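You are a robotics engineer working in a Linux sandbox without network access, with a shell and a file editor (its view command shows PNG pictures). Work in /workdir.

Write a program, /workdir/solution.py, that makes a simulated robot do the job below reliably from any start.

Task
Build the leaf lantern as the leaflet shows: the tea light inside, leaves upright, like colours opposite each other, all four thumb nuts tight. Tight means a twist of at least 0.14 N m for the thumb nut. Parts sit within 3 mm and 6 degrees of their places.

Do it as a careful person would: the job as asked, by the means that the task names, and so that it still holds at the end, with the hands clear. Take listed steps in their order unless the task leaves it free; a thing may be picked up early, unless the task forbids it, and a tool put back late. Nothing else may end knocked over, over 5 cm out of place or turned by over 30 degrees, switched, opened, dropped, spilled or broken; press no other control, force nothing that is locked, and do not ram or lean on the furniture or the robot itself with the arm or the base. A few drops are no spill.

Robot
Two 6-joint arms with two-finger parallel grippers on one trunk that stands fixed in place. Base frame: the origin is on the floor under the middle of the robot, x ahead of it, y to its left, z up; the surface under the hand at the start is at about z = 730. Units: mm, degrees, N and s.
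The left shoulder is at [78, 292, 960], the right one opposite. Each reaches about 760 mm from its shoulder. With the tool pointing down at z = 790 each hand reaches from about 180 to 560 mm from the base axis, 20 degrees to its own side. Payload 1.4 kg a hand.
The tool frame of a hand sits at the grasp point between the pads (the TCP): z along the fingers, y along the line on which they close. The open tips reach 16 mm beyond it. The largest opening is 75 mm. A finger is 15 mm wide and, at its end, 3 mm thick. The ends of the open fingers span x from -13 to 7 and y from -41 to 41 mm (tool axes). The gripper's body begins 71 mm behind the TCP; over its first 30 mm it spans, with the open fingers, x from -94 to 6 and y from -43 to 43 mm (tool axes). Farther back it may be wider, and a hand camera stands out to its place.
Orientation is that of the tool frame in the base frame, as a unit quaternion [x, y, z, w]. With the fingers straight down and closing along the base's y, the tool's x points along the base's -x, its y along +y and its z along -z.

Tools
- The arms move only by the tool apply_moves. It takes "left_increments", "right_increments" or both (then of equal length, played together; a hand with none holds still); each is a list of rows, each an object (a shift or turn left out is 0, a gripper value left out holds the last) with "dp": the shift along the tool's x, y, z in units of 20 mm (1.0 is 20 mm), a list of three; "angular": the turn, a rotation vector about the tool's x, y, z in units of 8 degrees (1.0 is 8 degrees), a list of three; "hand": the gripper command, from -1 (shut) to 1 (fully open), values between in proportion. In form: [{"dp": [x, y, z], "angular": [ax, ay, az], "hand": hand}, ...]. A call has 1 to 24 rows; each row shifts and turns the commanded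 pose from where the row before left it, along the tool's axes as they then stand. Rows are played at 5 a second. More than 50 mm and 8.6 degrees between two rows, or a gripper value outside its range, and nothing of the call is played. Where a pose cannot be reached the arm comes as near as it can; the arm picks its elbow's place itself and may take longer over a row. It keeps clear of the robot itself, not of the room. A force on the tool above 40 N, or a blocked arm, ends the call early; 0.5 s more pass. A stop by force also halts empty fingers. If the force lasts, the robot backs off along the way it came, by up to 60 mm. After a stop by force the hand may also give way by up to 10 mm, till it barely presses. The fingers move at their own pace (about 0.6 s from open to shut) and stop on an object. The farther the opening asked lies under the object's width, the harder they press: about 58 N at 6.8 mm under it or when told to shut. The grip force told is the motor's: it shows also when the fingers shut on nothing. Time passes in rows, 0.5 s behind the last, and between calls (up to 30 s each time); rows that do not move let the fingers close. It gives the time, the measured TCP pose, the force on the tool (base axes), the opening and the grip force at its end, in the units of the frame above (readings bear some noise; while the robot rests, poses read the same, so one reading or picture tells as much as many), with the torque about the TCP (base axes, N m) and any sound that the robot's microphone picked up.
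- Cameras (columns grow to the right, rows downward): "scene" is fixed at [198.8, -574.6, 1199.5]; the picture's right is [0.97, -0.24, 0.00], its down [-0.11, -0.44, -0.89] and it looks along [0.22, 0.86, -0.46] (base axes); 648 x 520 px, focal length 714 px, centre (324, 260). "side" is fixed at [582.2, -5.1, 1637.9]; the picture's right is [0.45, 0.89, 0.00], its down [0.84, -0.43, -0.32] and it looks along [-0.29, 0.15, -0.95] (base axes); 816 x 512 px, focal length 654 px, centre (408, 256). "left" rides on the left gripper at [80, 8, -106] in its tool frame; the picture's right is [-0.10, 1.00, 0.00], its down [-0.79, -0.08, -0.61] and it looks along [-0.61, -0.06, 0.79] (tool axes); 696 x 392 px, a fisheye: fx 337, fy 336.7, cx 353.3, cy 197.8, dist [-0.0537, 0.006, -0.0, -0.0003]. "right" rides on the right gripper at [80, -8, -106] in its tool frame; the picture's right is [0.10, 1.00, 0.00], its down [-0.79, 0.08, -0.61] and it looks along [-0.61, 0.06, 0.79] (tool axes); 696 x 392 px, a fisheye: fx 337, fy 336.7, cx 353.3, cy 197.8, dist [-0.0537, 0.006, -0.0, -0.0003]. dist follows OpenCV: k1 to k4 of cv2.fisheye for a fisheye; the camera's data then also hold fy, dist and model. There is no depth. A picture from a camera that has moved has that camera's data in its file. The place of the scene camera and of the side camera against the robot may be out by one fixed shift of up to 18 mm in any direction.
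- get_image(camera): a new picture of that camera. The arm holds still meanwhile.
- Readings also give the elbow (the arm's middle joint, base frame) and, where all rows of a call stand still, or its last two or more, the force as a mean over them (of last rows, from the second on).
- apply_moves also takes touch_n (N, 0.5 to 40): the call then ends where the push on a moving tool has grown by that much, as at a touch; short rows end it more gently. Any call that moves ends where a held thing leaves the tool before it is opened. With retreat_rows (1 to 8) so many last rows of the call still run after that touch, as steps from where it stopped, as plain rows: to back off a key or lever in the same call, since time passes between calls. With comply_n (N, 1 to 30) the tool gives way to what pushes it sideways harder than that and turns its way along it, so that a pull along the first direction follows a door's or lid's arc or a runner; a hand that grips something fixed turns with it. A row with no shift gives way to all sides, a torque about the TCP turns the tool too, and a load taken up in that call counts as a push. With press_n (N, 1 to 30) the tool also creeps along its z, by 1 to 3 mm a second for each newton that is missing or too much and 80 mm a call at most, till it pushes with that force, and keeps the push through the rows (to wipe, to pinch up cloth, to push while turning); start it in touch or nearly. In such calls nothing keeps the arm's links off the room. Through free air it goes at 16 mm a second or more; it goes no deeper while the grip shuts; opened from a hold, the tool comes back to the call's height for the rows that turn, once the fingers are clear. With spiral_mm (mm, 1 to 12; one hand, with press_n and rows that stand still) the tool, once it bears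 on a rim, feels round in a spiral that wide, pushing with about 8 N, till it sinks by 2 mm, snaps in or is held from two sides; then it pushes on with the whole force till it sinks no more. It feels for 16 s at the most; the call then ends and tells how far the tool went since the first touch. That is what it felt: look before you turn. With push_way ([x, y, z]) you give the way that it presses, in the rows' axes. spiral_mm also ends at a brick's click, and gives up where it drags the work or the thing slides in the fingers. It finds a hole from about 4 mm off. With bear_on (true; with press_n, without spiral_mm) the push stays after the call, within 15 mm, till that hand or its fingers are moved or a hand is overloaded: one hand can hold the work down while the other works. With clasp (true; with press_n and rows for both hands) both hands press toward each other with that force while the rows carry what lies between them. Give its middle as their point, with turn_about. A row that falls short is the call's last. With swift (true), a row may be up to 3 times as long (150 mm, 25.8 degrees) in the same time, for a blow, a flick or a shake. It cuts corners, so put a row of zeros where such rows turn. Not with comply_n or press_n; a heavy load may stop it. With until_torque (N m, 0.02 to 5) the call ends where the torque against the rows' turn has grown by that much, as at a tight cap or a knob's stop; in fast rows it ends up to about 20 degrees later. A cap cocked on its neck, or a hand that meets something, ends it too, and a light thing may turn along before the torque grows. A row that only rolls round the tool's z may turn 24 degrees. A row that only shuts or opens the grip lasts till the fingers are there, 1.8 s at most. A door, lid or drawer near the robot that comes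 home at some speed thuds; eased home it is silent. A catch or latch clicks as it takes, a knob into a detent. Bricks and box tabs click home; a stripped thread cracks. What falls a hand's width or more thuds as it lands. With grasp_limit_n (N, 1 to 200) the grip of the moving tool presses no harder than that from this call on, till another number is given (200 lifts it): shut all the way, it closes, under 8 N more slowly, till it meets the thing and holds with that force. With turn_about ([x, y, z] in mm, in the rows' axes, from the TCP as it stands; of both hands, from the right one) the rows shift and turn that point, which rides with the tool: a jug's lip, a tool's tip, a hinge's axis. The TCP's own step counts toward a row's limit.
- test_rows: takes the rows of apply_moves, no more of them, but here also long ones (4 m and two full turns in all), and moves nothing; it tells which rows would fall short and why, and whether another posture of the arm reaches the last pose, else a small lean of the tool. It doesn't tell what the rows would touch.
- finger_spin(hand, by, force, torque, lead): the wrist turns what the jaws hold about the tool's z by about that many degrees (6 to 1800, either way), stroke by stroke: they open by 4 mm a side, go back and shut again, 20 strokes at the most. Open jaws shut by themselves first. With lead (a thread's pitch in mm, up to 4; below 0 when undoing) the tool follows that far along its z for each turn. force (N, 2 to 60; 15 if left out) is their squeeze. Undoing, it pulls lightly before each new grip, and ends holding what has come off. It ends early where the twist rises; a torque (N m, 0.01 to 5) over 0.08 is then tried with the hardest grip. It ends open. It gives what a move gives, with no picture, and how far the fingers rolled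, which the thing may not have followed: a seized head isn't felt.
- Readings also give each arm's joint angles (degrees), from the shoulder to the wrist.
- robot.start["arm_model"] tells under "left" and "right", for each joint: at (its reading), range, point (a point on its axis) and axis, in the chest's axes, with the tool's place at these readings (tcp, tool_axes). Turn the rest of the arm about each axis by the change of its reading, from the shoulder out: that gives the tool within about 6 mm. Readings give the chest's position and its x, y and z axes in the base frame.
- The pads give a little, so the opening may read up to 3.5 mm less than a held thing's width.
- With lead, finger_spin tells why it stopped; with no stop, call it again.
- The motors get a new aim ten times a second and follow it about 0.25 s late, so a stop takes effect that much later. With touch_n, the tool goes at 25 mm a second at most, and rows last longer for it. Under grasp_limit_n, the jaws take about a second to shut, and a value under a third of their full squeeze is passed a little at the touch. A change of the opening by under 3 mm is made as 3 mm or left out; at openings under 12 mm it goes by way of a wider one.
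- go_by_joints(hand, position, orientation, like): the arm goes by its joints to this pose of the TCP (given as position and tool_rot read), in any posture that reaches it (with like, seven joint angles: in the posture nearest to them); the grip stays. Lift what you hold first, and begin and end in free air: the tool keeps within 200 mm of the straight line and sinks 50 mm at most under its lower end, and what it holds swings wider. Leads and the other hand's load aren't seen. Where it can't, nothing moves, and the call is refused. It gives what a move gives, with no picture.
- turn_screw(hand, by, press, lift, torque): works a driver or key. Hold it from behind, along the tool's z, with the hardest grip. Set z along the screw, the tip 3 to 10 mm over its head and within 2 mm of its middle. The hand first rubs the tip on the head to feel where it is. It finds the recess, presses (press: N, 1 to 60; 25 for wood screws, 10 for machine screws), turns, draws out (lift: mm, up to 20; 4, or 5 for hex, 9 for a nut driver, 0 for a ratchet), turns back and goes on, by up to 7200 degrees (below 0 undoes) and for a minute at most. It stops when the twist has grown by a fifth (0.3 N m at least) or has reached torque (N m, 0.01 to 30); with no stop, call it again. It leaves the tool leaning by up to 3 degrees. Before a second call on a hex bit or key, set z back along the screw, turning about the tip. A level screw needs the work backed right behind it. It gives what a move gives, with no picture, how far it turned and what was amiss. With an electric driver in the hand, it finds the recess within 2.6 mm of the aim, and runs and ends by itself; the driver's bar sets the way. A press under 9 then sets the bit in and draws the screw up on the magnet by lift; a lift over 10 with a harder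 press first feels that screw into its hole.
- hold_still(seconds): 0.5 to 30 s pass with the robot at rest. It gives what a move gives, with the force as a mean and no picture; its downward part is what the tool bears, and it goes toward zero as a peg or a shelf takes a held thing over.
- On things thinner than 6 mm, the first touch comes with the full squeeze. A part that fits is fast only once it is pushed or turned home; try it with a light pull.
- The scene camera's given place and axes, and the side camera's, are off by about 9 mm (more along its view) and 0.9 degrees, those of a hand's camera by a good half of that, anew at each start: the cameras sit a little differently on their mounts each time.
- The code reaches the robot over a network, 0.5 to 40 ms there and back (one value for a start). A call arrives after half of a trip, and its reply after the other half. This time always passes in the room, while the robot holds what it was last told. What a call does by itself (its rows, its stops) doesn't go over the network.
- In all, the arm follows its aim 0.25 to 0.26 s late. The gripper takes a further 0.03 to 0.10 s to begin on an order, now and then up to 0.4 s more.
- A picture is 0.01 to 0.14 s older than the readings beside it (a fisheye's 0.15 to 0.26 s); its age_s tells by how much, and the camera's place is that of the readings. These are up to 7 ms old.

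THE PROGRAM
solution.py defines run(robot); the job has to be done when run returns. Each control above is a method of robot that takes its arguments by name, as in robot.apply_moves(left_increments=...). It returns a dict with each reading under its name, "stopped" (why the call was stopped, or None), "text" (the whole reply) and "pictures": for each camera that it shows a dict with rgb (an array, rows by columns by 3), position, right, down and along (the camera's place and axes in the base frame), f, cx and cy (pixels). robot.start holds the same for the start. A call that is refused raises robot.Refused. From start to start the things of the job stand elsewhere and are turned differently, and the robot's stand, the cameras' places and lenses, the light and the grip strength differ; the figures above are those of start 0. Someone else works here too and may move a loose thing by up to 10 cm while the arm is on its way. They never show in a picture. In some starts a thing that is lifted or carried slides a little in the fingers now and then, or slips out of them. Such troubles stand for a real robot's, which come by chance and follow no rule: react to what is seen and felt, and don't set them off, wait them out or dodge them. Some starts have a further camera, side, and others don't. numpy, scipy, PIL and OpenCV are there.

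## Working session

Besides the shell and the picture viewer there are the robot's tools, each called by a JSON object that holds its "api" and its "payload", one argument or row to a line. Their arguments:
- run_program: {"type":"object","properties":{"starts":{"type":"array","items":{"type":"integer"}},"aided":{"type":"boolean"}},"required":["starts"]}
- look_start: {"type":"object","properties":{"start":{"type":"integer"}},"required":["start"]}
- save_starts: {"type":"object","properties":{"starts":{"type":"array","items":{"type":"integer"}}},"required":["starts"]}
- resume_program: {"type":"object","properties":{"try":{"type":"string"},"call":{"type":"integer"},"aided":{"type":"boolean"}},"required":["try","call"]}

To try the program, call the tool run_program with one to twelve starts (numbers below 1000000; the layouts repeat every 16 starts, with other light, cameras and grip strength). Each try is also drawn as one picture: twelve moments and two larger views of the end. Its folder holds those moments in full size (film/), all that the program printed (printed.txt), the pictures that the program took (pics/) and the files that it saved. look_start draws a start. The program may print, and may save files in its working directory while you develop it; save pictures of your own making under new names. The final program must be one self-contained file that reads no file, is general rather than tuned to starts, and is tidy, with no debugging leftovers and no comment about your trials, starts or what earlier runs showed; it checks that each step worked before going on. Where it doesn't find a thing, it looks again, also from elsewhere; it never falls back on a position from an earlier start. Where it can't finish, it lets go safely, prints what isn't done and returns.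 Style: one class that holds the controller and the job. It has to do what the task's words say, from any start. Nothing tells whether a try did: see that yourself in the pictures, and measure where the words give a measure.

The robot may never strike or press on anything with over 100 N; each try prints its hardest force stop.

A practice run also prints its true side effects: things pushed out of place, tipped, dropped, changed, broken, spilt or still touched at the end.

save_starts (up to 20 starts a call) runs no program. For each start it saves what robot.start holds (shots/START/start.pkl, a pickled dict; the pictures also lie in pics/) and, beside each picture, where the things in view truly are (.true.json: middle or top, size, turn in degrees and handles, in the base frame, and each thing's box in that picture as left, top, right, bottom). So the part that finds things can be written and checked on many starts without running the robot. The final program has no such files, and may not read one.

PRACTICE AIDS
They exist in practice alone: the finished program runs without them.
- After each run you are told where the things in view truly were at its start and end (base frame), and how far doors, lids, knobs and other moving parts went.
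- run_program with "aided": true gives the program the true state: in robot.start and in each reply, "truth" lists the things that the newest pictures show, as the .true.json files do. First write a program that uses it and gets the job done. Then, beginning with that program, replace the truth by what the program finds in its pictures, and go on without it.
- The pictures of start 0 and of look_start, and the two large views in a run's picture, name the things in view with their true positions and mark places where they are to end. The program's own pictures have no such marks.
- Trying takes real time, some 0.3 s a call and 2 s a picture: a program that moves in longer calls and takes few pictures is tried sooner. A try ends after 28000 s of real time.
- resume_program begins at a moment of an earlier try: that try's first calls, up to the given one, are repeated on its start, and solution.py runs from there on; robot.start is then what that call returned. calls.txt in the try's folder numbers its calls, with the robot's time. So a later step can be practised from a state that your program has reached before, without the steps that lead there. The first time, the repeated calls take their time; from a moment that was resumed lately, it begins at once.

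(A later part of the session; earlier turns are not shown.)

```bash
cd /workdir; cat src/c_class.py; cat src/a_geometry.py
```

```text
# An arm is off by: fixed offsets of its joints, their play and sag at the present posture, the
# place of the robot against the board, and the place of the fingers on the wrist.
ARM_DOUBT = np.array([0.3, 0.5, 0.5, 2.5, 2.0, 3.0, 0.12, 0.04, 0.07, 0.13, 0.13, 0.1,
                      25, 25, 4, 0.5, 0.7, 4, 0.8, 0.8, 0.8, 0.2, 0.2, 0.2])
SAG_DOUBT = np.r_[np.zeros(7), 0.25, 0.25, 0.25, 0.25, np.zeros(13)]  # more of it under the whole lantern
PLAY_RANGE = np.array([0.5, 25, 25, 25, 25, 25])     # joint travel over which the play is forgotten
LOOK_DOUBT = np.array([0.2, 0.2, 0.2, 0.04, 0.04, 0.04])
IN_GRIP = np.array([0.6, 0.3, 0.6, 0.4, 1.5, 0.6])   # how a thing can move between the pads
SEATED = np.array([0.4, 0.4, 0.4, 0.3, 0.3, 0.8])    # how a part can move in its seat
ON_ROD = np.array([0.25, 0.25, 0.4, 0.05, 0.05, 0.01])  # how a nut can move on its rod
FLAT = np.array([1.0, 1.0, 0.02, 0.01, 0.01, 1.0])   # how a thing that lies flat can move
TIPPED = np.array([1.0, 1.0, 0.3, 0.3, 0.3, 1.0])    # and one that lies across an edge
PROPPED = np.array([1.0, 1.0, 1.0, 1.5, 1.5, 1.5])   # and one that leans on something
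FULL_SQUEEZE, PINCH = 200, 26               # in N
NUT_SQUEEZE = 50                            # under this, the fingers slip on a nut before its thread is harmed
TIGHT = 0.27                                # twist for the nuts in N m, with a margin for the friction in the joints
FREE_TURNS = 5.5                            # turns that a nut surely runs before it meets the roof
TRIES = 8

# Poses of the left hand, as position, heading and tilt in the robot's frame; the right one mirrors them.
REST = ((290, 420, 970), 0, 0)
VANTAGES = (((400, 280, 940), 0, 5), ((420, 100, 940), 0, 10), ((350, 30, 940), 5, 8), ((310, 150, 950), -10, 12),
            ((260, 150, 950), -90, -10), ((440, 180, 940), -75, 10), ((420, 360, 950), -80, 0),
            ((270, 330, 950), -90, -10), ((250, 20, 945), -80, 0), ((340, 110, 930), -35, 20), ((300, 150, 950), 70, 0), ((300, 330, 950), 0, -5))


def mirrored(hand, position, yaw, tilt):
    return pointing(np.multiply(position, [1, SIDE[hand], 1]), SIDE[hand] * yaw, tilt)


def lying(parent, local, slack, rest=None):
    """How a part lies: on what, in which pose, how freely, and about which pose it stays if it does."""
    return {"parent": parent, "local": local, "slack": slack, "rest": rest}


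def swayed(frame, *leans):
    """The frame, leaning by these angles to either side."""
    return [nudged(frame, [0, 0, 0, side * lean, 0, 0]) for lean in leans for side in (-1, 1)]


def seated(seat):
    return lying(seat.parent, seat.frame, ON_ROD) if seat.sweep else lying(seat.parent, seat.frame, SEATED, seat.frame)


class LanternBuilder:
    """The controller of both arms, and the job."""

    class Trouble(Exception):
        """A step did not work."""

    def __init__(self, robot):
        self.robot, self.reply = robot, robot.start
        self.parts, self.arms, self.missing = {}, {}, {}
        self.site, self.red, self.handled = pose(MAT), set(), None
        self.twists, self.turned, self.barred = {name: [] for name in NUTS}, dict.fromkeys(NUTS, 0.0), []
        for hand in HANDS:
            reading = self.reading(hand)
            self.arms[hand] = SimpleNamespace(
                aim=reading, angles=joints_of(hand, reading)[0], opening=None, offsets=np.zeros(6), play=np.zeros(6),
                stand=np.eye(4), tool=np.eye(4), spread=np.diag(ARM_DOUBT ** 2), mount=None, load=None, held_width=0.0, release=0.0,
                watching=False, laden=False)
            self.add(hand, None, reading)
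        self.note(robot.start)

    # ------------------------------------------------------------------------ where the hands truly are

    def reading(self, hand):
        return pose(self.reply[hand + "_position"], Rotation.from_quat(self.reply[hand + "_tool_rot"]).as_matrix())

    def width(self, hand):
        return self.reply[hand + "_grip_width"]

    def true_pose(self, hand, reading, change=np.zeros(24)):
        """Where the tool is, over the board, when it reads like this."""
        arm = self.arms[hand]
        angles = joints_of(hand, reading)[0]
        bent = inverse(tool_of(hand, angles)) @ tool_of(hand, angles + arm.offsets + arm.play + change[:6] + change[6:12])
        return nudged(np.eye(4), change[12:18]) @ arm.stand @ reading @ bent @ nudged(arm.tool, change[18:])

    def reading_for(self, hand, goal, rounds=3):
        reading = inverse(self.arms[hand].stand) @ goal
        for _ in range(rounds):
            reading = reading @ inverse(self.true_pose(hand, reading)) @ goal
        return reading

    def sensitivity(self, hand):
        reading = self.reading(hand)
        here = self.true_pose(hand, reading)
        return np.array([twist_between(here, self.true_pose(hand, reading, 0.01 * change)) for change in np.eye(24)]).T / 0.01

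    def expected(self, hand):
        effect = self.sensitivity(hand)
        return self.true_pose(hand, self.reading(hand)), effect @ self.arms[hand].spread @ effect.T + np.diag(LOOK_DOUBT ** 2)

    def learn(self, hand, mean, spread):
        """Kalman update of the arm's errors with the pose that a look has given the hand."""
        arm, seen = self.arms[hand], self.parts[hand]
        gain = arm.spread @ self.sensitivity(hand).T @ np.linalg.inv(spread)
        change = gain @ twist_between(mean, seen.local)
        arm.spread = arm.spread - gain @ (spread - seen.spread) @ gain.T
        arm.offsets, arm.play = arm.offsets + change[:6], arm.play + change[6:12]
        arm.stand, arm.tool = nudged(np.eye(4), change[12:18]) @ arm.stand, nudged(arm.tool, change[18:])

    def note(self, reply):
        """Takes in the readings of a reply."""
        self.reply = reply
        for hand, arm in self.arms.items():
            angles = joints_of(hand, self.reading(hand))[0]
            kept, laden = np.ones(24), arm.load == "base"
            kept[6:12] = np.exp(-np.maximum(np.abs(angles - arm.angles) - 0.05, 0) / PLAY_RANGE) * (laden == arm.laden)
            arm.angles, arm.play, arm.laden = angles, arm.play * kept[6:12], laden
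            arm.spread = arm.spread * np.outer(kept, kept) + np.diag((1 - kept ** 2) * (ARM_DOUBT + laden * SAG_DOUBT) ** 2)
            self.parts[hand].local = self.true_pose(hand, self.reading(hand))
            if arm.opening is None or abs(arm.opening - self.width(hand)) > 0.4:
                arm.opening = self.width(hand)
                self.parts[hand].form = gripper_shape(arm.opening)

    # ------------------------------------------------------------------------ moving

    def run_rows(self, hand, aims, opening=None, rest=1, pace=35.0, swing=8.0, **options):
        """Leads the commanded pose through these poses."""
        arm = self.arms[hand]
        steps, last = [], arm.aim
        for aim in aims:
            twist = twist_between(last, aim)
            count = int(max(length(twist[:3]) / pace, length(twist[3:]) / swing)) + 1
            steps += [between(last, aim, (k + 1) / count) for k in range(count)]
            last = aim
        steps += [last] * rest
        while steps:
            batch, steps = steps[:24], steps[24:]
            twists = [twist_between(a, b) for a, b in zip([arm.aim] + batch, batch)]
            rows = [{"dp": (twist[:3] / 20).round(6).tolist(), "angular": (twist[3:] / 8).round(6).tolist()} for twist in twists]
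            if opening is not None:
                rows[0]["hand"] = float(np.clip(opening / 37.5 - 1, -1, 1))
            self.note(self.robot.apply_moves(**{hand + "_increments": rows}, **options))
            fell_short = any("out of reach" in key for key in self.reply)
            arm.aim = self.reading(hand) if fell_short or self.reply["stopped"] else batch[-1]
            self.check_load(hand)
            if fell_short and aims or self.reply["stopped"]:
                self.bar(hand, self.true_pose(hand, last), f"did not get there: {self.reply['stopped'] or 'out of reach'}")

    def bar(self, hand, goal, reason):
        """Gives up on a pose; later plans keep away from it."""
        self.barred.append((hand, goal))
        raise self.Trouble(f"the {hand} hand {reason}")

    def check_load(self, hand):
        name = self.arms[hand].load
        if name and (self.width(hand) < self.arms[hand].held_width - 1.4 or "left the tool" in (self.reply["stopped"] or "")):
            self.arms[hand].load = None
            self.lose(name, "slipped out of the fingers")

    def go(self, hand, goal, **options):
        self.run_rows(hand, [self.reading_for(hand, goal)], **options)

    def set_opening(self, hand, opening, **options):
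        self.run_rows(hand, [], opening, **options)

    def correct(self, hand, goal, gain=1.0, **options):
        """A short move from where the hand truly is, which keeps the lead of the command over the tool."""
        here = self.where(hand)
        if length((goal - here)[:2, 3]) > 65:
            self.bar(hand, goal, "is far from its work")
        step = inverse(self.reading_for(hand, here)) @ self.reading_for(hand, between(here, goal, gain))
        self.run_rows(hand, [self.arms[hand].aim @ step], **options)

    # ------------------------------------------------------------------------ keeping clear

    def skyline(self, margin, without=(), floor=TABLE, extra=()):
        """Height of what stands around, grown sideways by the margin, as a function of points."""
        bodies = [np.c_[rectangle(*BOARD), np.zeros(4)], np.c_[rectangle(95, 95, *MAT[:2]), np.ones(4)], *extra]
        for name, part in self.parts.items():
            if not set(self.chain(name)) & {*HANDS, *without}:
                bodies += [place(self.where(name), body.points) for body in part.form.solids]
        heights, corner = np.full((901, 1301), TABLE, np.float32), np.array([500, 650])
        for points in sorted(bodies, key=lambda points: points[:, 2].max()):
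            cv2.fillConvexPoly(heights, cv2.convexHull((16 * (points[:, :2] + corner)[:, ::-1]).astype(np.int32)), points[:, 2].max(), shift=4)
        heights = np.maximum(cv2.dilate(heights, cv2.getStructuringElement(cv2.MORPH_ELLIPSE, (2 * margin + 1,) * 2)), floor)

        def height(points):
            cells = np.clip((points[..., :2] + corner + 0.5).astype(int), 0, [900, 1300])
            return heights[cells[..., 0], cells[..., 1]]
        return height

    def bulk(self, hand, opening):
        """Points all over the hand and its load, in the tool frame."""
        loads = [place(inverse(self.where(hand)) @ self.where(name), part.kind.skin)
                 for name, part in self.parts.items() if hand in list(self.chain(name))[1:]]
        return np.vstack([gripper_skin(round(opening)), *loads])

    @staticmethod
    def headroom(bulk, goals, skyline):
        return min((points[:, 2] - skyline(points)).min() for points in (place(goal, bulk) for goal in goals))

    def reach(self, hand, goals):
        """About how many mm the hardest of these poses lies within the arm's reach."""
        return min(joints_of(hand, self.reading_for(hand, goal, 1))[1] for goal in goals)

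    def clear_height(self, hand, goal, opening, *without):
        """How far above this pose the hand is well clear of everything, or else at the end of its reach."""
        skyline = self.skyline(10, without, floor=28)
        bulk = with_motor(self.bulk(hand, opening), joints_of(hand, self.reading_for(hand, goal, 1))[0][5])
        for height in range(0, 160, 5):
            if self.headroom(bulk, [shifted(goal, height * Z)], skyline) > 10 or self.reach(hand, [shifted(goal, (height + 5) * Z)]) < 3:
                break
        return height

    def gaps(self, hand, goals, others, openings=(75, 75)):
        """Distances between the arms, with this hand at each of the goals and the other one at each of the others."""
        mine = np.array([self.balls(hand, goal, openings[0]) for goal in goals])[:, None, :, None]
        theirs = np.array([self.balls(OTHER[hand], goal, openings[1]) for goal in others])[:, None]
        return np.array([(length(balls[..., :3] - theirs[..., :3]) - balls[..., 3] - theirs[..., 3]).min((1, 2)) for balls in mine])

    def balls(self, hand, goal, opening):
        balls = arm_balls(hand, self.reading_for(hand, goal, 1), opening)
        balls[:, :3] = place(self.arms[hand].stand, balls[:, :3])
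        return np.vstack([balls, np.r_[place(goal, 25 * Z), 85]]) if self.arms[hand].load else balls

    def park(self, hand):
        rest = mirrored(hand, *REST)
        if length(twist_between(rest, self.arms[hand].aim)) > 20:
            self.travel(hand, self.true_pose(hand, rest), clearance=-np.inf)

    def crowded(self, hand, goals, opening, clearance):
        return self.gaps(hand, goals, [self.where(OTHER[hand])], (opening, self.width(OTHER[hand]))).min() < clearance

    def make_room(self, hand, goals, opening=75):
        if self.crowded(hand, goals, opening, 28):
            self.park(OTHER[hand])

    def travel(self, hand, goal, opening=None, clearance=28):
        """Takes the hand from one pose in free air to another, on an arc over whatever is in between.

        The other hand gives way first, if it would be passed with less than that clearance."""
        if length(twist_between(goal, self.where(hand))) < 12 and (opening is None or abs(opening - self.width(hand)) < 2):
            return
        aim, self.arms[hand].watching = self.reading_for(hand, goal), False
        start, end = joints_of(hand, self.arms[hand].aim)[0], joints_of(hand, aim)[0]
        span = self.width(hand) if opening is None else opening
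        bulk, tight, wide = self.bulk(hand, span), self.skyline(1), self.skyline(10, floor=28)
        best = (np.inf, None)
        for rise, angles in arcs(hand, start, end):
            if rise >= best[0]:
                break
            rolls, path = angles[:, 5], [tool_of(hand, step) for step in angles]
            poses = [self.true_pose(hand, step) for step in path]
            points = np.array([place(step, with_motor(bulk, roll)) for step, roll in zip(poses, rolls)])
            cost = rise + 2 * np.clip(12 - (points[..., 2] - wide(points)).min(1), 0, 25).sum()
            if cost < best[0] and (points[..., 2] > tight(points)).all() and not any(meets_robot(step, span) for step in path[2:]):
                crowded = self.crowded(hand, poses[3::2], span, clearance)
                best = min(best, (cost + 60 * crowded, path, crowded), key=lambda option: option[0])
        if best[1] is None:
            self.bar(hand, goal, "finds no free way")
        if best[2]:
            self.park(OTHER[hand])
        aims, last = [], self.arms[hand].aim
        for step, following in zip(best[1], best[1][1:]):
            twist = twist_between(last, following)
            if length(twist[:3]) > 30 or length(twist[3:]) > 7.5:
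                aims.append(step)
                last = step
        self.run_rows(hand, aims + [aim], opening)
        if length(twist_between(aim, self.reading(hand))[:3]) > 7:
            self.arms[hand].aim = self.reading(hand)
            if self.reply[hand + "_force"][2] > 9:
                self.bar(hand, goal, "has come down on something")
"""Builds the leaf lantern with two arms, guided by the cameras on the hands.

All poses are 4 x 4 matrices in mm. The frame of the job is the robot's base frame with the
work board fixed in it; every look fits the outlines of the known parts to the pictures, which
gives the true pose of the hands and of the parts, whatever the arms' own readings say.
"""
from contextlib import suppress
from copy import copy
from functools import lru_cache
from itertools import islice, product
from types import SimpleNamespace

import cv2
import numpy as np
from scipy.linalg import block_diag
from scipy.spatial import ConvexHull, cKDTree
from scipy.spatial.transform import Rotation

HANDS = ("left", "right")
OTHER = {"left": "right", "right": "left"}
SIDE = {"left": 1, "right": -1}
X, Y, Z = np.eye(3)


# ---------------------------------------------------------------------------- poses

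def turn(vector):
    """Rotation matrix of a rotation vector in degrees."""
    return cv2.Rodrigues(np.radians(np.asarray(vector, float)))[0]


def turn_of(matrix):
    """Rotation vector, in degrees, of a rotation matrix or a pose."""
    return Rotation.from_matrix(matrix[:3, :3]).as_rotvec(degrees=True)


def pose(position=(0, 0, 0), rotation=np.eye(3)):
    result = np.eye(4)
    result[:3, :3], result[:3, 3] = rotation, position
    return result


def upright(position, yaw=0.0):
    return pose(position, turn(Z * yaw))


def pointing(position, yaw=0.0, tilt=0.0, roll=0.0):
    """Tool pose: fingers down, tilted toward the heading yaw and rolled about that heading."""
    return pose(position, turn(Z * yaw) @ turn(X * roll) @ turn(-Y * tilt) @ np.diag([-1.0, 1, -1]))


def inverse(frame):
    return pose(-frame[:3, :3].T @ frame[:3, 3], frame[:3, :3].T)


def place(frame, points):
    return np.asarray(points, float) @ frame[:3, :3].T + frame[:3, 3]


def shifted(frame, shift):
    return pose(frame[:3, 3] + shift, frame[:3, :3])


def nudged(frame, twist):
    """The frame shifted and turned along its own axes."""
    return frame @ pose(twist[:3], turn(twist[3:]))


def twist_between(start, end):
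    step = inverse(start) @ end
    return np.r_[step[:3, 3], turn_of(step)]


def between(start, end, share):
    return nudged(start, share * twist_between(start, end))


def carried_spread(frame, doubt):
    """Covariance of a pose whose doubt is given along and about the axes of a frame fixed in it."""
    rotation, lever = frame[:3, :3], np.cross(frame[:3, 3], np.radians(frame[:3, :3].T)).T
    effect = np.block([[rotation, lever], [np.zeros((3, 3)), rotation]])
    return effect @ np.diag(np.square(doubt)) @ effect.T


def yaw_of(frame):
    return np.degrees(np.arctan2(frame[1, 0], frame[0, 0]))


def lean_of(frame):
    return np.degrees(np.arccos(np.clip(frame[2, 2], -1, 1)))


def wrap(angle, period=360.0):
    return (angle + period / 2) % period - period / 2


def length(vectors):
    return np.linalg.norm(vectors, axis=-1)


def unit(vectors):
    return vectors / (length(vectors)[..., None] + 1e-12)


def circle(count):
    angles = (np.arange(count) + 0.5) * 2 * np.pi / count
    return np.stack([np.cos(angles), np.sin(angles), 0 * angles], 1)


# ---------------------------------------------------------------------------- lenses

def project(lens, points):
    """Pixels of points given in a camera's frame."""
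    x, y, z = np.moveaxis(points, -1, 0)
    if lens.get("model") != "fisheye":
        z = np.maximum(z, 1e-6)
        return np.stack([lens["f"] * x / z + lens["cx"], lens["f"] * y / z + lens["cy"]], -1)
    radius = np.hypot(x, y) + 1e-9
    angle = np.minimum(np.arctan2(radius, z), 1.6)
    scale = angle * np.polyval([*lens["dist"][::-1], 1], angle ** 2) / radius
    return np.stack([lens["f"] * scale * x + lens["cx"], lens["fy"] * scale * y + lens["cy"]], -1)


def camera_pose(picture):
    axes = np.array([picture["right"], picture["down"], picture["along"]]).T
    return pose(picture["position"], Rotation.from_matrix(axes).as_matrix())


# ---------------------------------------------------------------------------- shapes
# A shape is a list of pieces. An edge sample is a row of point, tangent and the normals of the
# two faces that meet there; a barrel is a round wall, whose outline depends on the viewpoint; a
# solid is a convex lump that hides what lies behind it.

def edge(start, end, face, other_face, step=3.0):
    start, end = np.array(start, float), np.array(end, float)
    count = max(1, int(length(end - start) / step))
    points = start + (np.arange(count)[:, None] + 1) / (count + 1) * (end - start)
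    return [("edge", np.hstack([points, np.tile(np.r_[unit(end - start), face, other_face], (count, 1))]))]


def rim(corners, height, facing=1, step=3.0):
    """Edges of a level polygon: anticlockwise round a lump, clockwise round a hollow."""
    pieces = []
    for a, b in zip(corners, np.roll(corners, -1, 0)):
        a, b = np.r_[a, height], np.r_[b, height]
        pieces += edge(a, b, unit(np.cross(b - a, Z)), facing * Z, step)
    return pieces


def rectangle(half_x, half_y, x=0.0, y=0.0):
    return np.array([[-1, -1], [1, -1], [1, 1], [-1, 1]]) * [half_x, half_y] + [x, y]


def uprights(corners, low, high, step=3.0):
    pieces = []
    for before, here, after in zip(np.roll(corners, 1, 0), corners, np.roll(corners, -1, 0)):
        faces = [unit(np.cross(np.r_[side, 0], Z)) for side in (here - before, after - here)]
        pieces += edge(np.r_[here, low], np.r_[here, high], *faces, step)
    return pieces


def solid(points):
    points = np.array(points, float)
    planes = np.unique(ConvexHull(points).equations.round(6), axis=0)
    middle = (points.min(0) + points.max(0)) / 2
    return [("solid", SimpleNamespace(points=points, planes=planes, middle=middle, radius=length(points - middle).max()))]


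def lump(corners, low, high):
    return solid([[*corner, z] for corner in corners for z in (low, high)])


def block(corners, low, high, step=3.0):
    return rim(corners, high, 1, step) + rim(corners, low, -1, step) + uprights(corners, low, high, step) + lump(corners, low, high)


def ring(radius, height, facing=1, outward=1, x=0.0, y=0.0, step=2.0):
    out = circle(max(8, int(2 * np.pi * radius / step)))
    return [("edge", np.hstack([radius * out + [x, y, height], np.cross(Z, out), outward * out, 0 * out + facing * Z]))]


def barrel(radius, low, high, x=0.0, y=0.0, step=3.0):
    count = max(2, int((high - low) / step))
    heights = low + (high - low) * (np.arange(count) + 1) / (count + 1)
    return [("barrel", np.array([[x, y, z, radius] for z in heights]))] + lump(radius * circle(12)[:, :2] + [x, y], low, high)


def drum(radius, low, high, step=2.0):
    return ring(radius, high, 1, step=step) + ring(radius, low, -1, step=step) + barrel(radius, low, high, step=step)


def shape(pieces, dark=False, gloss=0.0):
    """Faces across y mirror their surroundings, and so do not show, where the sine of the angle of view is under gloss."""
    def of(kind):
        return [piece for name, piece in pieces if name == kind]
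    return SimpleNamespace(edges=np.vstack(of("edge") + [np.zeros((0, 12))]), barrels=np.vstack(of("barrel") + [np.zeros((0, 4))]),
                           solids=of("solid"), dark=dark, gloss=gloss)


def outline(form, eye):
    """Points, tangents and outward directions (zero on a crease) of the edges that face the eye, and which are dark inside."""
    points, tangents, one, two = np.split(form.edges, 4, 1)
    sight = unit(eye - points)
    sight[:, 1] *= np.abs(sight[:, 1]) > form.gloss
    first, second = (sight * one).sum(1), (sight * two).sum(1)
    seen = np.maximum(first, second) > 0.03
    outward = (one + two) * (np.minimum(first, second) < 1e-6)[:, None]
    axis, radius = form.barrels[:, :3], form.barrels[:, 3:]
    toward = (eye - axis) * [1, 1, 0]
    cosine = np.minimum(radius / (length(toward)[:, None] + 1e-9), 1)
    walls = [unit(toward) * cosine + side * np.cross(Z, unit(toward)) * np.sqrt(1 - cosine ** 2) for side in (1, -1)]
    return (np.vstack([points[seen], *(axis + radius * wall for wall in walls)]), np.vstack([tangents[seen], np.tile(Z, (2 * len(axis), 1))]),
            np.vstack([outward[seen], *walls]), np.repeat([form.dark, False], [seen.sum(), 2 * len(axis)]))


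def hidden(form, eye, points, margin):
    """Which points the shape, grown by the margin, hides from the eye (all in its own frame)."""
    result = np.zeros(len(points), bool)
    rays = points - eye
    squares = (rays ** 2).sum(1)
    for body in form.solids:
        share = np.clip(rays @ (body.middle - eye) / squares, 0, 1)
        near = np.nonzero(length(eye + share[:, None] * rays - body.middle) < body.radius + 2 * abs(margin))[0]
        if len(near):
            slope = rays[near] @ body.planes[:, :3].T
            slope[np.abs(slope) < 1e-9] = 1e-9
            crossing = (margin - body.planes @ np.r_[eye, 1]) / slope
            enter = np.where(slope < 0, crossing, 0).max(1)
            result[near] |= enter < np.minimum(np.where(slope > 0, crossing, 1).min(1), 1)
    return result
```

```bash
cd /workdir; cat src/e_find.py; cat dev/x15.py dev/x8.py | head -150
```

```text
    # ------------------------------------------------------------------------ finding things

    def plan_view(self, view, frame, half_x, half_y, cell):
        """The picture laid onto the level plane of the frame, and where that plane can be seen."""
        xs, ys = np.arange(-half_x, half_x + cell / 2, cell), np.arange(-half_y, half_y + cell / 2, cell)
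        grid = np.stack(np.broadcast_arrays(xs[:, None], ys, 0.0), -1)
        pixels = project(view.lens, place(inverse(self.eye(view)) @ frame, grid)).astype(np.float32)
        seen = cv2.remap(view.inside.astype(np.uint8), pixels, None, cv2.INTER_NEAREST) > 0
        return SimpleNamespace(rgb=cv2.remap(view.rgb, pixels, None, cv2.INTER_LINEAR), inside=seen, pixels=pixels, grid=grid, cell=cell, frame=frame)

    @staticmethod
    def materials(view):
        """Where a view shows wood, the green mat, black, white or brass, judged against the wood."""
        red, green, blue = np.moveaxis(2.2 * np.log(cv2.GaussianBlur(view.rgb, (0, 0), 0.7) + 4), -1, 0)
        tones = np.stack([green, green - red, blue - green], -1)
        warm = view.inside & (tones[..., 1] < -0.2) & (view.rgb[..., 0] > 100)
        if warm.sum() < 50:
            warm = np.ones_like(warm)
        level, greener, bluer = np.moveaxis(tones - np.median(tones[warm], 0), -1, 0)
        kinds = {"wood": (level > -0.8) & (np.abs(greener) < 0.25) & (np.abs(bluer) < 0.5),
                 "mat": (level < -0.7) & (greener > 0.22) & (bluer < 0.45),
                 "black": (level < -1.3) & (greener > 0.15) & (bluer >= 0.45) | (level < -2.4) & (bluer > 0.1),
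                 "white": (level > -0.6) & (greener > 0.15) & (bluer > 0.25) | (level > 0.55) & (bluer > 0.1),
                 "brass": (bluer < -0.35) & (greener < 0.3)}
        return {kind: (found & view.inside).astype(np.float32) for kind, found in kinds.items()}

    @staticmethod
    def best_square(plan, layers, yaws):
        """The place and yaw at which square bands (map, from, to) are best filled, and how well."""
        reach = int(1.42 * max(outer for _, _, outer in layers) / plan.cell)
        offsets = np.stack(np.meshgrid(*[np.arange(-reach, reach + 1) * plan.cell] * 2, indexing="ij"), -1)
        best = (-1.0, None)
        for yaw in yaws:
            distance = np.abs(offsets @ turn(Z * yaw)[:2, :2]).max(-1)
            score = 1.0
            for layer, inner, outer in layers:
                band = ((distance >= inner) & (distance < outer)).astype(np.float32)
                filled, seen = (cv2.filter2D(image, -1, band / band.sum(), borderType=cv2.BORDER_CONSTANT)
                                for image in (layer, plan.inside.astype(np.float32)))
                score = score * np.maximum(filled, 0) / (seen + 0.15) * 1.15
            cell = np.unravel_index(score.argmax(), score.shape)
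            if score[cell] > best[0]:
                best = (score[cell], plan.frame @ upright(plan.grid[cell], yaw))
        return best

    def spot_board(self, view):
        """Score and pose of the board, as far as the pose of the view's hand is right."""
        plan = self.plan_view(self.freeze(copy(view)), self.arms[view.hand].stand @ upright([450, 0, BOARD_TOP]), 300, 400, 4)
        kinds = self.materials(plan)
        score, middle = self.best_square(plan, [(kinds["mat"] + kinds["black"], 0, 70), (kinds["mat"], 70, 93), (kinds["wood"], 100, 120)],
                                         range(-20, 21, 4))
        return score, middle @ pose(-MAT * [1, 1, 0])

    def edge_map(self, views, frame, half_x, half_y):
        """Edges that the views agree on in the level plane of the frame, as complex numbers of twice their direction."""
        total, weights = 0j, 0.3
        for view in views:
            plan = self.plan_view(view, frame, half_x, half_y, CELL)
            detail = np.minimum(np.minimum(*(length(np.gradient(plan.pixels, axis=axis)) for axis in (0, 1))), 1.5)
            along_x, along_y = np.gradient(cv2.GaussianBlur(np.log(plan.rgb + 15), (0, 0), 0.8), axis=(0, 1))
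            slope = along_x + 1j * along_y
            weight = plan.inside * detail ** 2
            total = total + weight * (slope ** 2).sum(-1) / ((np.abs(slope) ** 2).sum(-1) + 0.05 ** 2)
            weights = weights + weight
        return total / weights, plan.grid

    def candidates(self, views, stance, centre, half_x, half_y):
        """Scores and poses, best first, at which a part might stand upright within that area."""
        edges, grid = self.edge_map(views, pose([*centre[:2], stance.height]), half_x + stance.radius, half_y + stance.radius)
        size = int(stance.radius / CELL) + 2
        scores = []
        for yaw in stance.yaws:
            points, tangents = (stance.edges[:, k:k + 3] @ turn(Z * yaw).T for k in (0, 3))
            stencil = np.zeros((2 * size + 1,) * 2, complex)
            np.add.at(stencil, tuple((points[:, :2] / CELL + size).round().astype(int).T), -(tangents @ [1, 1j, 0]) ** 2 / len(points))
            scores.append(sum(cv2.filter2D(np.float32(share(edges)), -1, share(stencil), borderType=cv2.BORDER_CONSTANT) for share in (np.real, np.imag)))
        score, yaw = np.max(scores, 0), np.array(stance.yaws)[np.argmax(scores, 0)]
        peaks = np.argwhere((score == cv2.dilate(score, np.ones((9, 9)))) & (score > 0.2))
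        found = [(score[i, j], upright(grid[i, j] + [*centre[:2], 0], yaw[i, j])) for i, j in peaks]
        return sorted(found, key=lambda entry: -entry[0])

    def evidence(self, view, material):
        """For each pixel: 1 where it shows this material on no known thing of it, -1 where nothing of it can be, else 0."""
        shows = self.materials(view)[material] > 0
        known = [name for name in self.parts if name not in HANDS]
        alike = [name for name in known if (self.parts[name].kind or KINDS["base"]).material == material and name != "room"]
        return np.float32(shows & ~self.silhouette(view, alike, 2)) - (~shows & view.inside & ~self.silhouette(view, known, 0))

    def fallen(self, kind, views):
        """Poses, best first, in which a part that has fallen anyhow would show its colour where the views do."""
        chance, ground = np.random.default_rng(0), self.skyline(0)
        maps = [cv2.GaussianBlur(self.evidence(view, kind.material), (0, 0), 1.2) for view in views]
        body = kind.skin[::len(kind.skin) // 150 + 1] - kind.middle

        def weight(points):
            total = 0
            for view, evidence in zip(views, maps):
                cells = np.clip(project(view.lens, place(inverse(view.eye), points)).round().astype(int), 0, np.array(evidence.shape[::-1]) - 1)
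                total = total + np.minimum(*(factor * evidence[cells[..., 1], cells[..., 0]] for factor in (1, 2)))
            return total

        def rested(trials):
            """Places, rotations and scores for rows of x, y, yaw, lean and spin, each let down onto what stands there."""
            rotations = Rotation.from_euler("ZXZ", trials[:, 2:], degrees=True).as_matrix().transpose(0, 2, 1)
            places = trials[:, None, :3] * [1, 1, 0]
            points = places + (body - unit(body)) @ rotations
            places[:, 0, 2] = (ground(points) - (body @ rotations)[..., 2]).max(1)
            return places[:, 0], rotations.transpose(0, 2, 1), weight(places + (kind.paint - kind.middle) @ rotations).mean(1)

        cells = np.mgrid[-BOARD[0] - 40:BOARD[0] + 60:4, -BOARD[1] - 60:BOARD[1] + 60:4, TABLE + 2:160:4].reshape(3, -1).T
        cells = cells[cells[:, 2] > ground(cells)]
        odds = np.maximum(weight(cells) - 1.2, 0) ** 3
        if not odds.any():
            return []
        count, free = 5000, not kind.small
        trials = np.c_[chance.choice(cells[:, :2], count, p=odds / odds.sum()), chance.uniform(0, 360, count), chance.choice(kind.leans, count), np.zeros(count)]
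        trials[::2, 3:] += free * chance.uniform(-1, 1, (count // 2, 2)) * [70, 20]
        trials[:, :2] -= Rotation.from_euler("ZXZ", trials[:, 2:], degrees=True).apply(chance.choice(kind.paint - kind.middle, count))[:, :2]
        scores = rested(trials)[2]
        for kept, rounds, step in ((1500, 8, 8), (500, 16, 4), (200, 30, 2)):
            order = np.argsort(-scores)[:kept]
            trials, scores = trials[order], scores[order]
            for _ in range(rounds):
                others = trials + step * chance.normal(size=(kept, 5)) * (chance.random((kept, 5)) < 0.5) * [0.7, 0.7, 1, free, 2 * free]
                better = (found := rested(others)[2]) > scores
                trials[better], scores[better] = others[better], found[better]
        frames = []
        for middle, rotation, score in sorted(zip(*rested(trials)), key=lambda entry: -entry[2]):
            frame = pose(middle, rotation) @ pose(-kind.middle)
            ends = place(frame, kind.middle + [[0, 0, -25], [0, 0, 25]])
            if score > 0.3 * scores.max() and all(length(ends - other).max() > 9 for other, _ in frames):
                frames.append((ends, frame))
        return [frame for _, frame in frames[:24]]

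    def settle(self, kind, frame):
        """Pose and slack of a part found in this pose: laid flat, where it is nearly so and on level ground."""
        lean = min(kind.leans, key=lambda lean: abs(lean - lean_of(frame)))
        axis = np.cross(Z, frame[:3, 2]) if 0 < lean < 180 else frame[:3, 0]
        rotation = turn(Z * np.degrees(np.arctan2(axis[1], axis[0]))) @ turn(X * lean)
        flat = pose(place(frame, kind.middle), rotation) @ pose(-kind.middle)
        points = place(flat, kind.skin)
        heights = self.skyline(0)(points[points[:, 2] < points[:, 2].min() + 1])
        if abs(lean - lean_of(frame)) < 4 and np.ptp(heights) == 0 and abs(points[:, 2].min() - heights[0]) < 10:
            return lying(None, shifted(flat, (heights[0] - points[:, 2].min()) * Z), (FLAT.reshape(2, 3) @ np.abs(rotation)).ravel())
        return lying(None, frame, PROPPED)

    def locate(self, name, views, anyhow=True):
        """Looks for a missing part in these views: where it has been, upright on the table, and lying anyhow. Returns whether it is found."""
        part, kind, taken = self.missing[name], self.missing[name].kind, self.skyline(2)
        frames = [frame for _, frame in self.candidates(views, kind.stance, [0, 0], *(BOARD + 25)) if taken(frame[:3, 3]) < 5] if kind.stance else []
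        frames = frames[:4] + (self.fallen(kind, views) if anyhow else [])
        twins = [self.where(other)[:3, 3] for other in self.parts if self.parts[other].kind is kind]
        guesses = [(0.12, haunt) for haunt in part.haunts if all(length((self.where(haunt["parent"]) @ haunt["local"])[:3, 3] - twin) > 15 for twin in twins)]
        guesses += [(0, self.settle(kind, frame)) for frame in frames]
        shows, self.parts[name], best = [self.materials(view)[kind.material] for view in views], part, (0.45, None)
        for bonus, guess in guesses:
            vars(part).update(guess)
            doubt = carried_spread(pose(kind.middle), np.multiply(part.slack, [3, 3, 3, 6, 6, 6]))
            self.fit(views, {name: (part.local, doubt)}, [name], (6, 4, 3, 2, 2))
            sights = [self.in_sight(view, place(self.where(name), kind.paint), name) for view in views]
            colours = np.concatenate([image[tuple(pixels[shown].round().astype(int).T[::-1])] for image, (pixels, shown) in zip(shows, sights)])
            score = part.support * part.marks / (part.marks + 8) * min(1, colours.sum() / (0.7 * len(colours) + 5)) + bonus
            if score > best[0]:
                best = (score, dict(guess, local=part.local, rest=part.local if part.slack is PROPPED else part.rest))
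        if best[1] is None:
            del self.parts[name]
            return False
        vars(part).update(best[1])
        del self.missing[name]
        return True

    def lose(self, name, reason):
        """Notes that a part's place is no longer known."""
        part = self.parts[name]
        if name == "base":
            vars(part).update(lying(None, upright([*self.where(name)[:2, 3], 0.5], yaw_of(self.where(name))), TIPPED))
        else:
            part.haunts += [] if part.parent in HANDS else [lying(part.parent, part.local, part.slack, part.rest)]
            part.lost_at = place(self.where(name), part.kind.middle)
            self.missing[name] = self.parts.pop(name)
        raise self.Trouble(f"the {part.kind.title} {reason}")

    def viewpoints(self, point):
        """Hands and poses to look from: first round about the point, then all over the table."""
        skylines, near = [self.skyline(margin, floor=40) for margin in (10, 15)], []
        for bearing in (180, 100, 260, 140, 220):
            way = turn(Z * bearing) @ X
            options = [(self.strain(hand, goal, 0, 75, skylines), hand, goal) for hand in HANDS for distance, tilt in ((70, 0), (120, 12), (190, 28))
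                       for goal in [pointing([*point[:2], 165] + distance * way, bearing + 180, tilt)]]
            cost, hand, goal = min(options, key=lambda option: option[0])
            if cost < np.inf:
                near.append((hand, goal))
        return near + [(hand, self.true_pose(hand, mirrored(hand, *vantage))) for hand in HANDS for vantage in VANTAGES]

    def view_from(self, hand, goal):
        self.travel(hand, goal, 75)
        view = self.snap(hand)
        self.study([view], ["base"], (10, 6, 3, 2))
        return self.freeze(view)

    def search(self, name):
        """Looks for a missing part from one place after another."""
        views = []
        for hand, goal in self.viewpoints(self.missing[name].lost_at):
            with suppress(self.Trouble):
                views.append(self.view_from(hand, goal))
                if len(views) % 4 == 0 and self.locate(name, views):
                    return
        raise self.Trouble(f"the {self.missing[name].kind.title} is nowhere to be seen")

    def redness(self, name, views):
        """How much redder than green the leaf on a pane looks."""
        points, total, weights = place(self.where(name), [[x, 0, z] for x in range(-18, 19, 3) for z in range(36, 76, 3)]), 0.0, 1e-9
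        for view in views:
            normal = self.where(name)[:3, 1]
            facing = unit(self.eye(view)[:3, 3] - points[0]) @ normal
            pixels, shown = self.in_sight(view, points + 2 * np.sign(facing) * normal)
            red, green, _ = view.rgb[tuple(pixels[shown].round().astype(int).T[::-1])].T
            total, weights = total + facing ** 2 * ((red - green) / (red + green + 20)).sum(), weights + facing ** 2 * shown.sum()
        return total / weights

Dropper.odds=dict(nut=.5,dome=.7)
trace('make_way'); trace('site_clear_of',False,True); trace('crown')
def job(s): s.work()
run=guarded(job,Dropper)

@guarded
def run(s):
    s.work()
```

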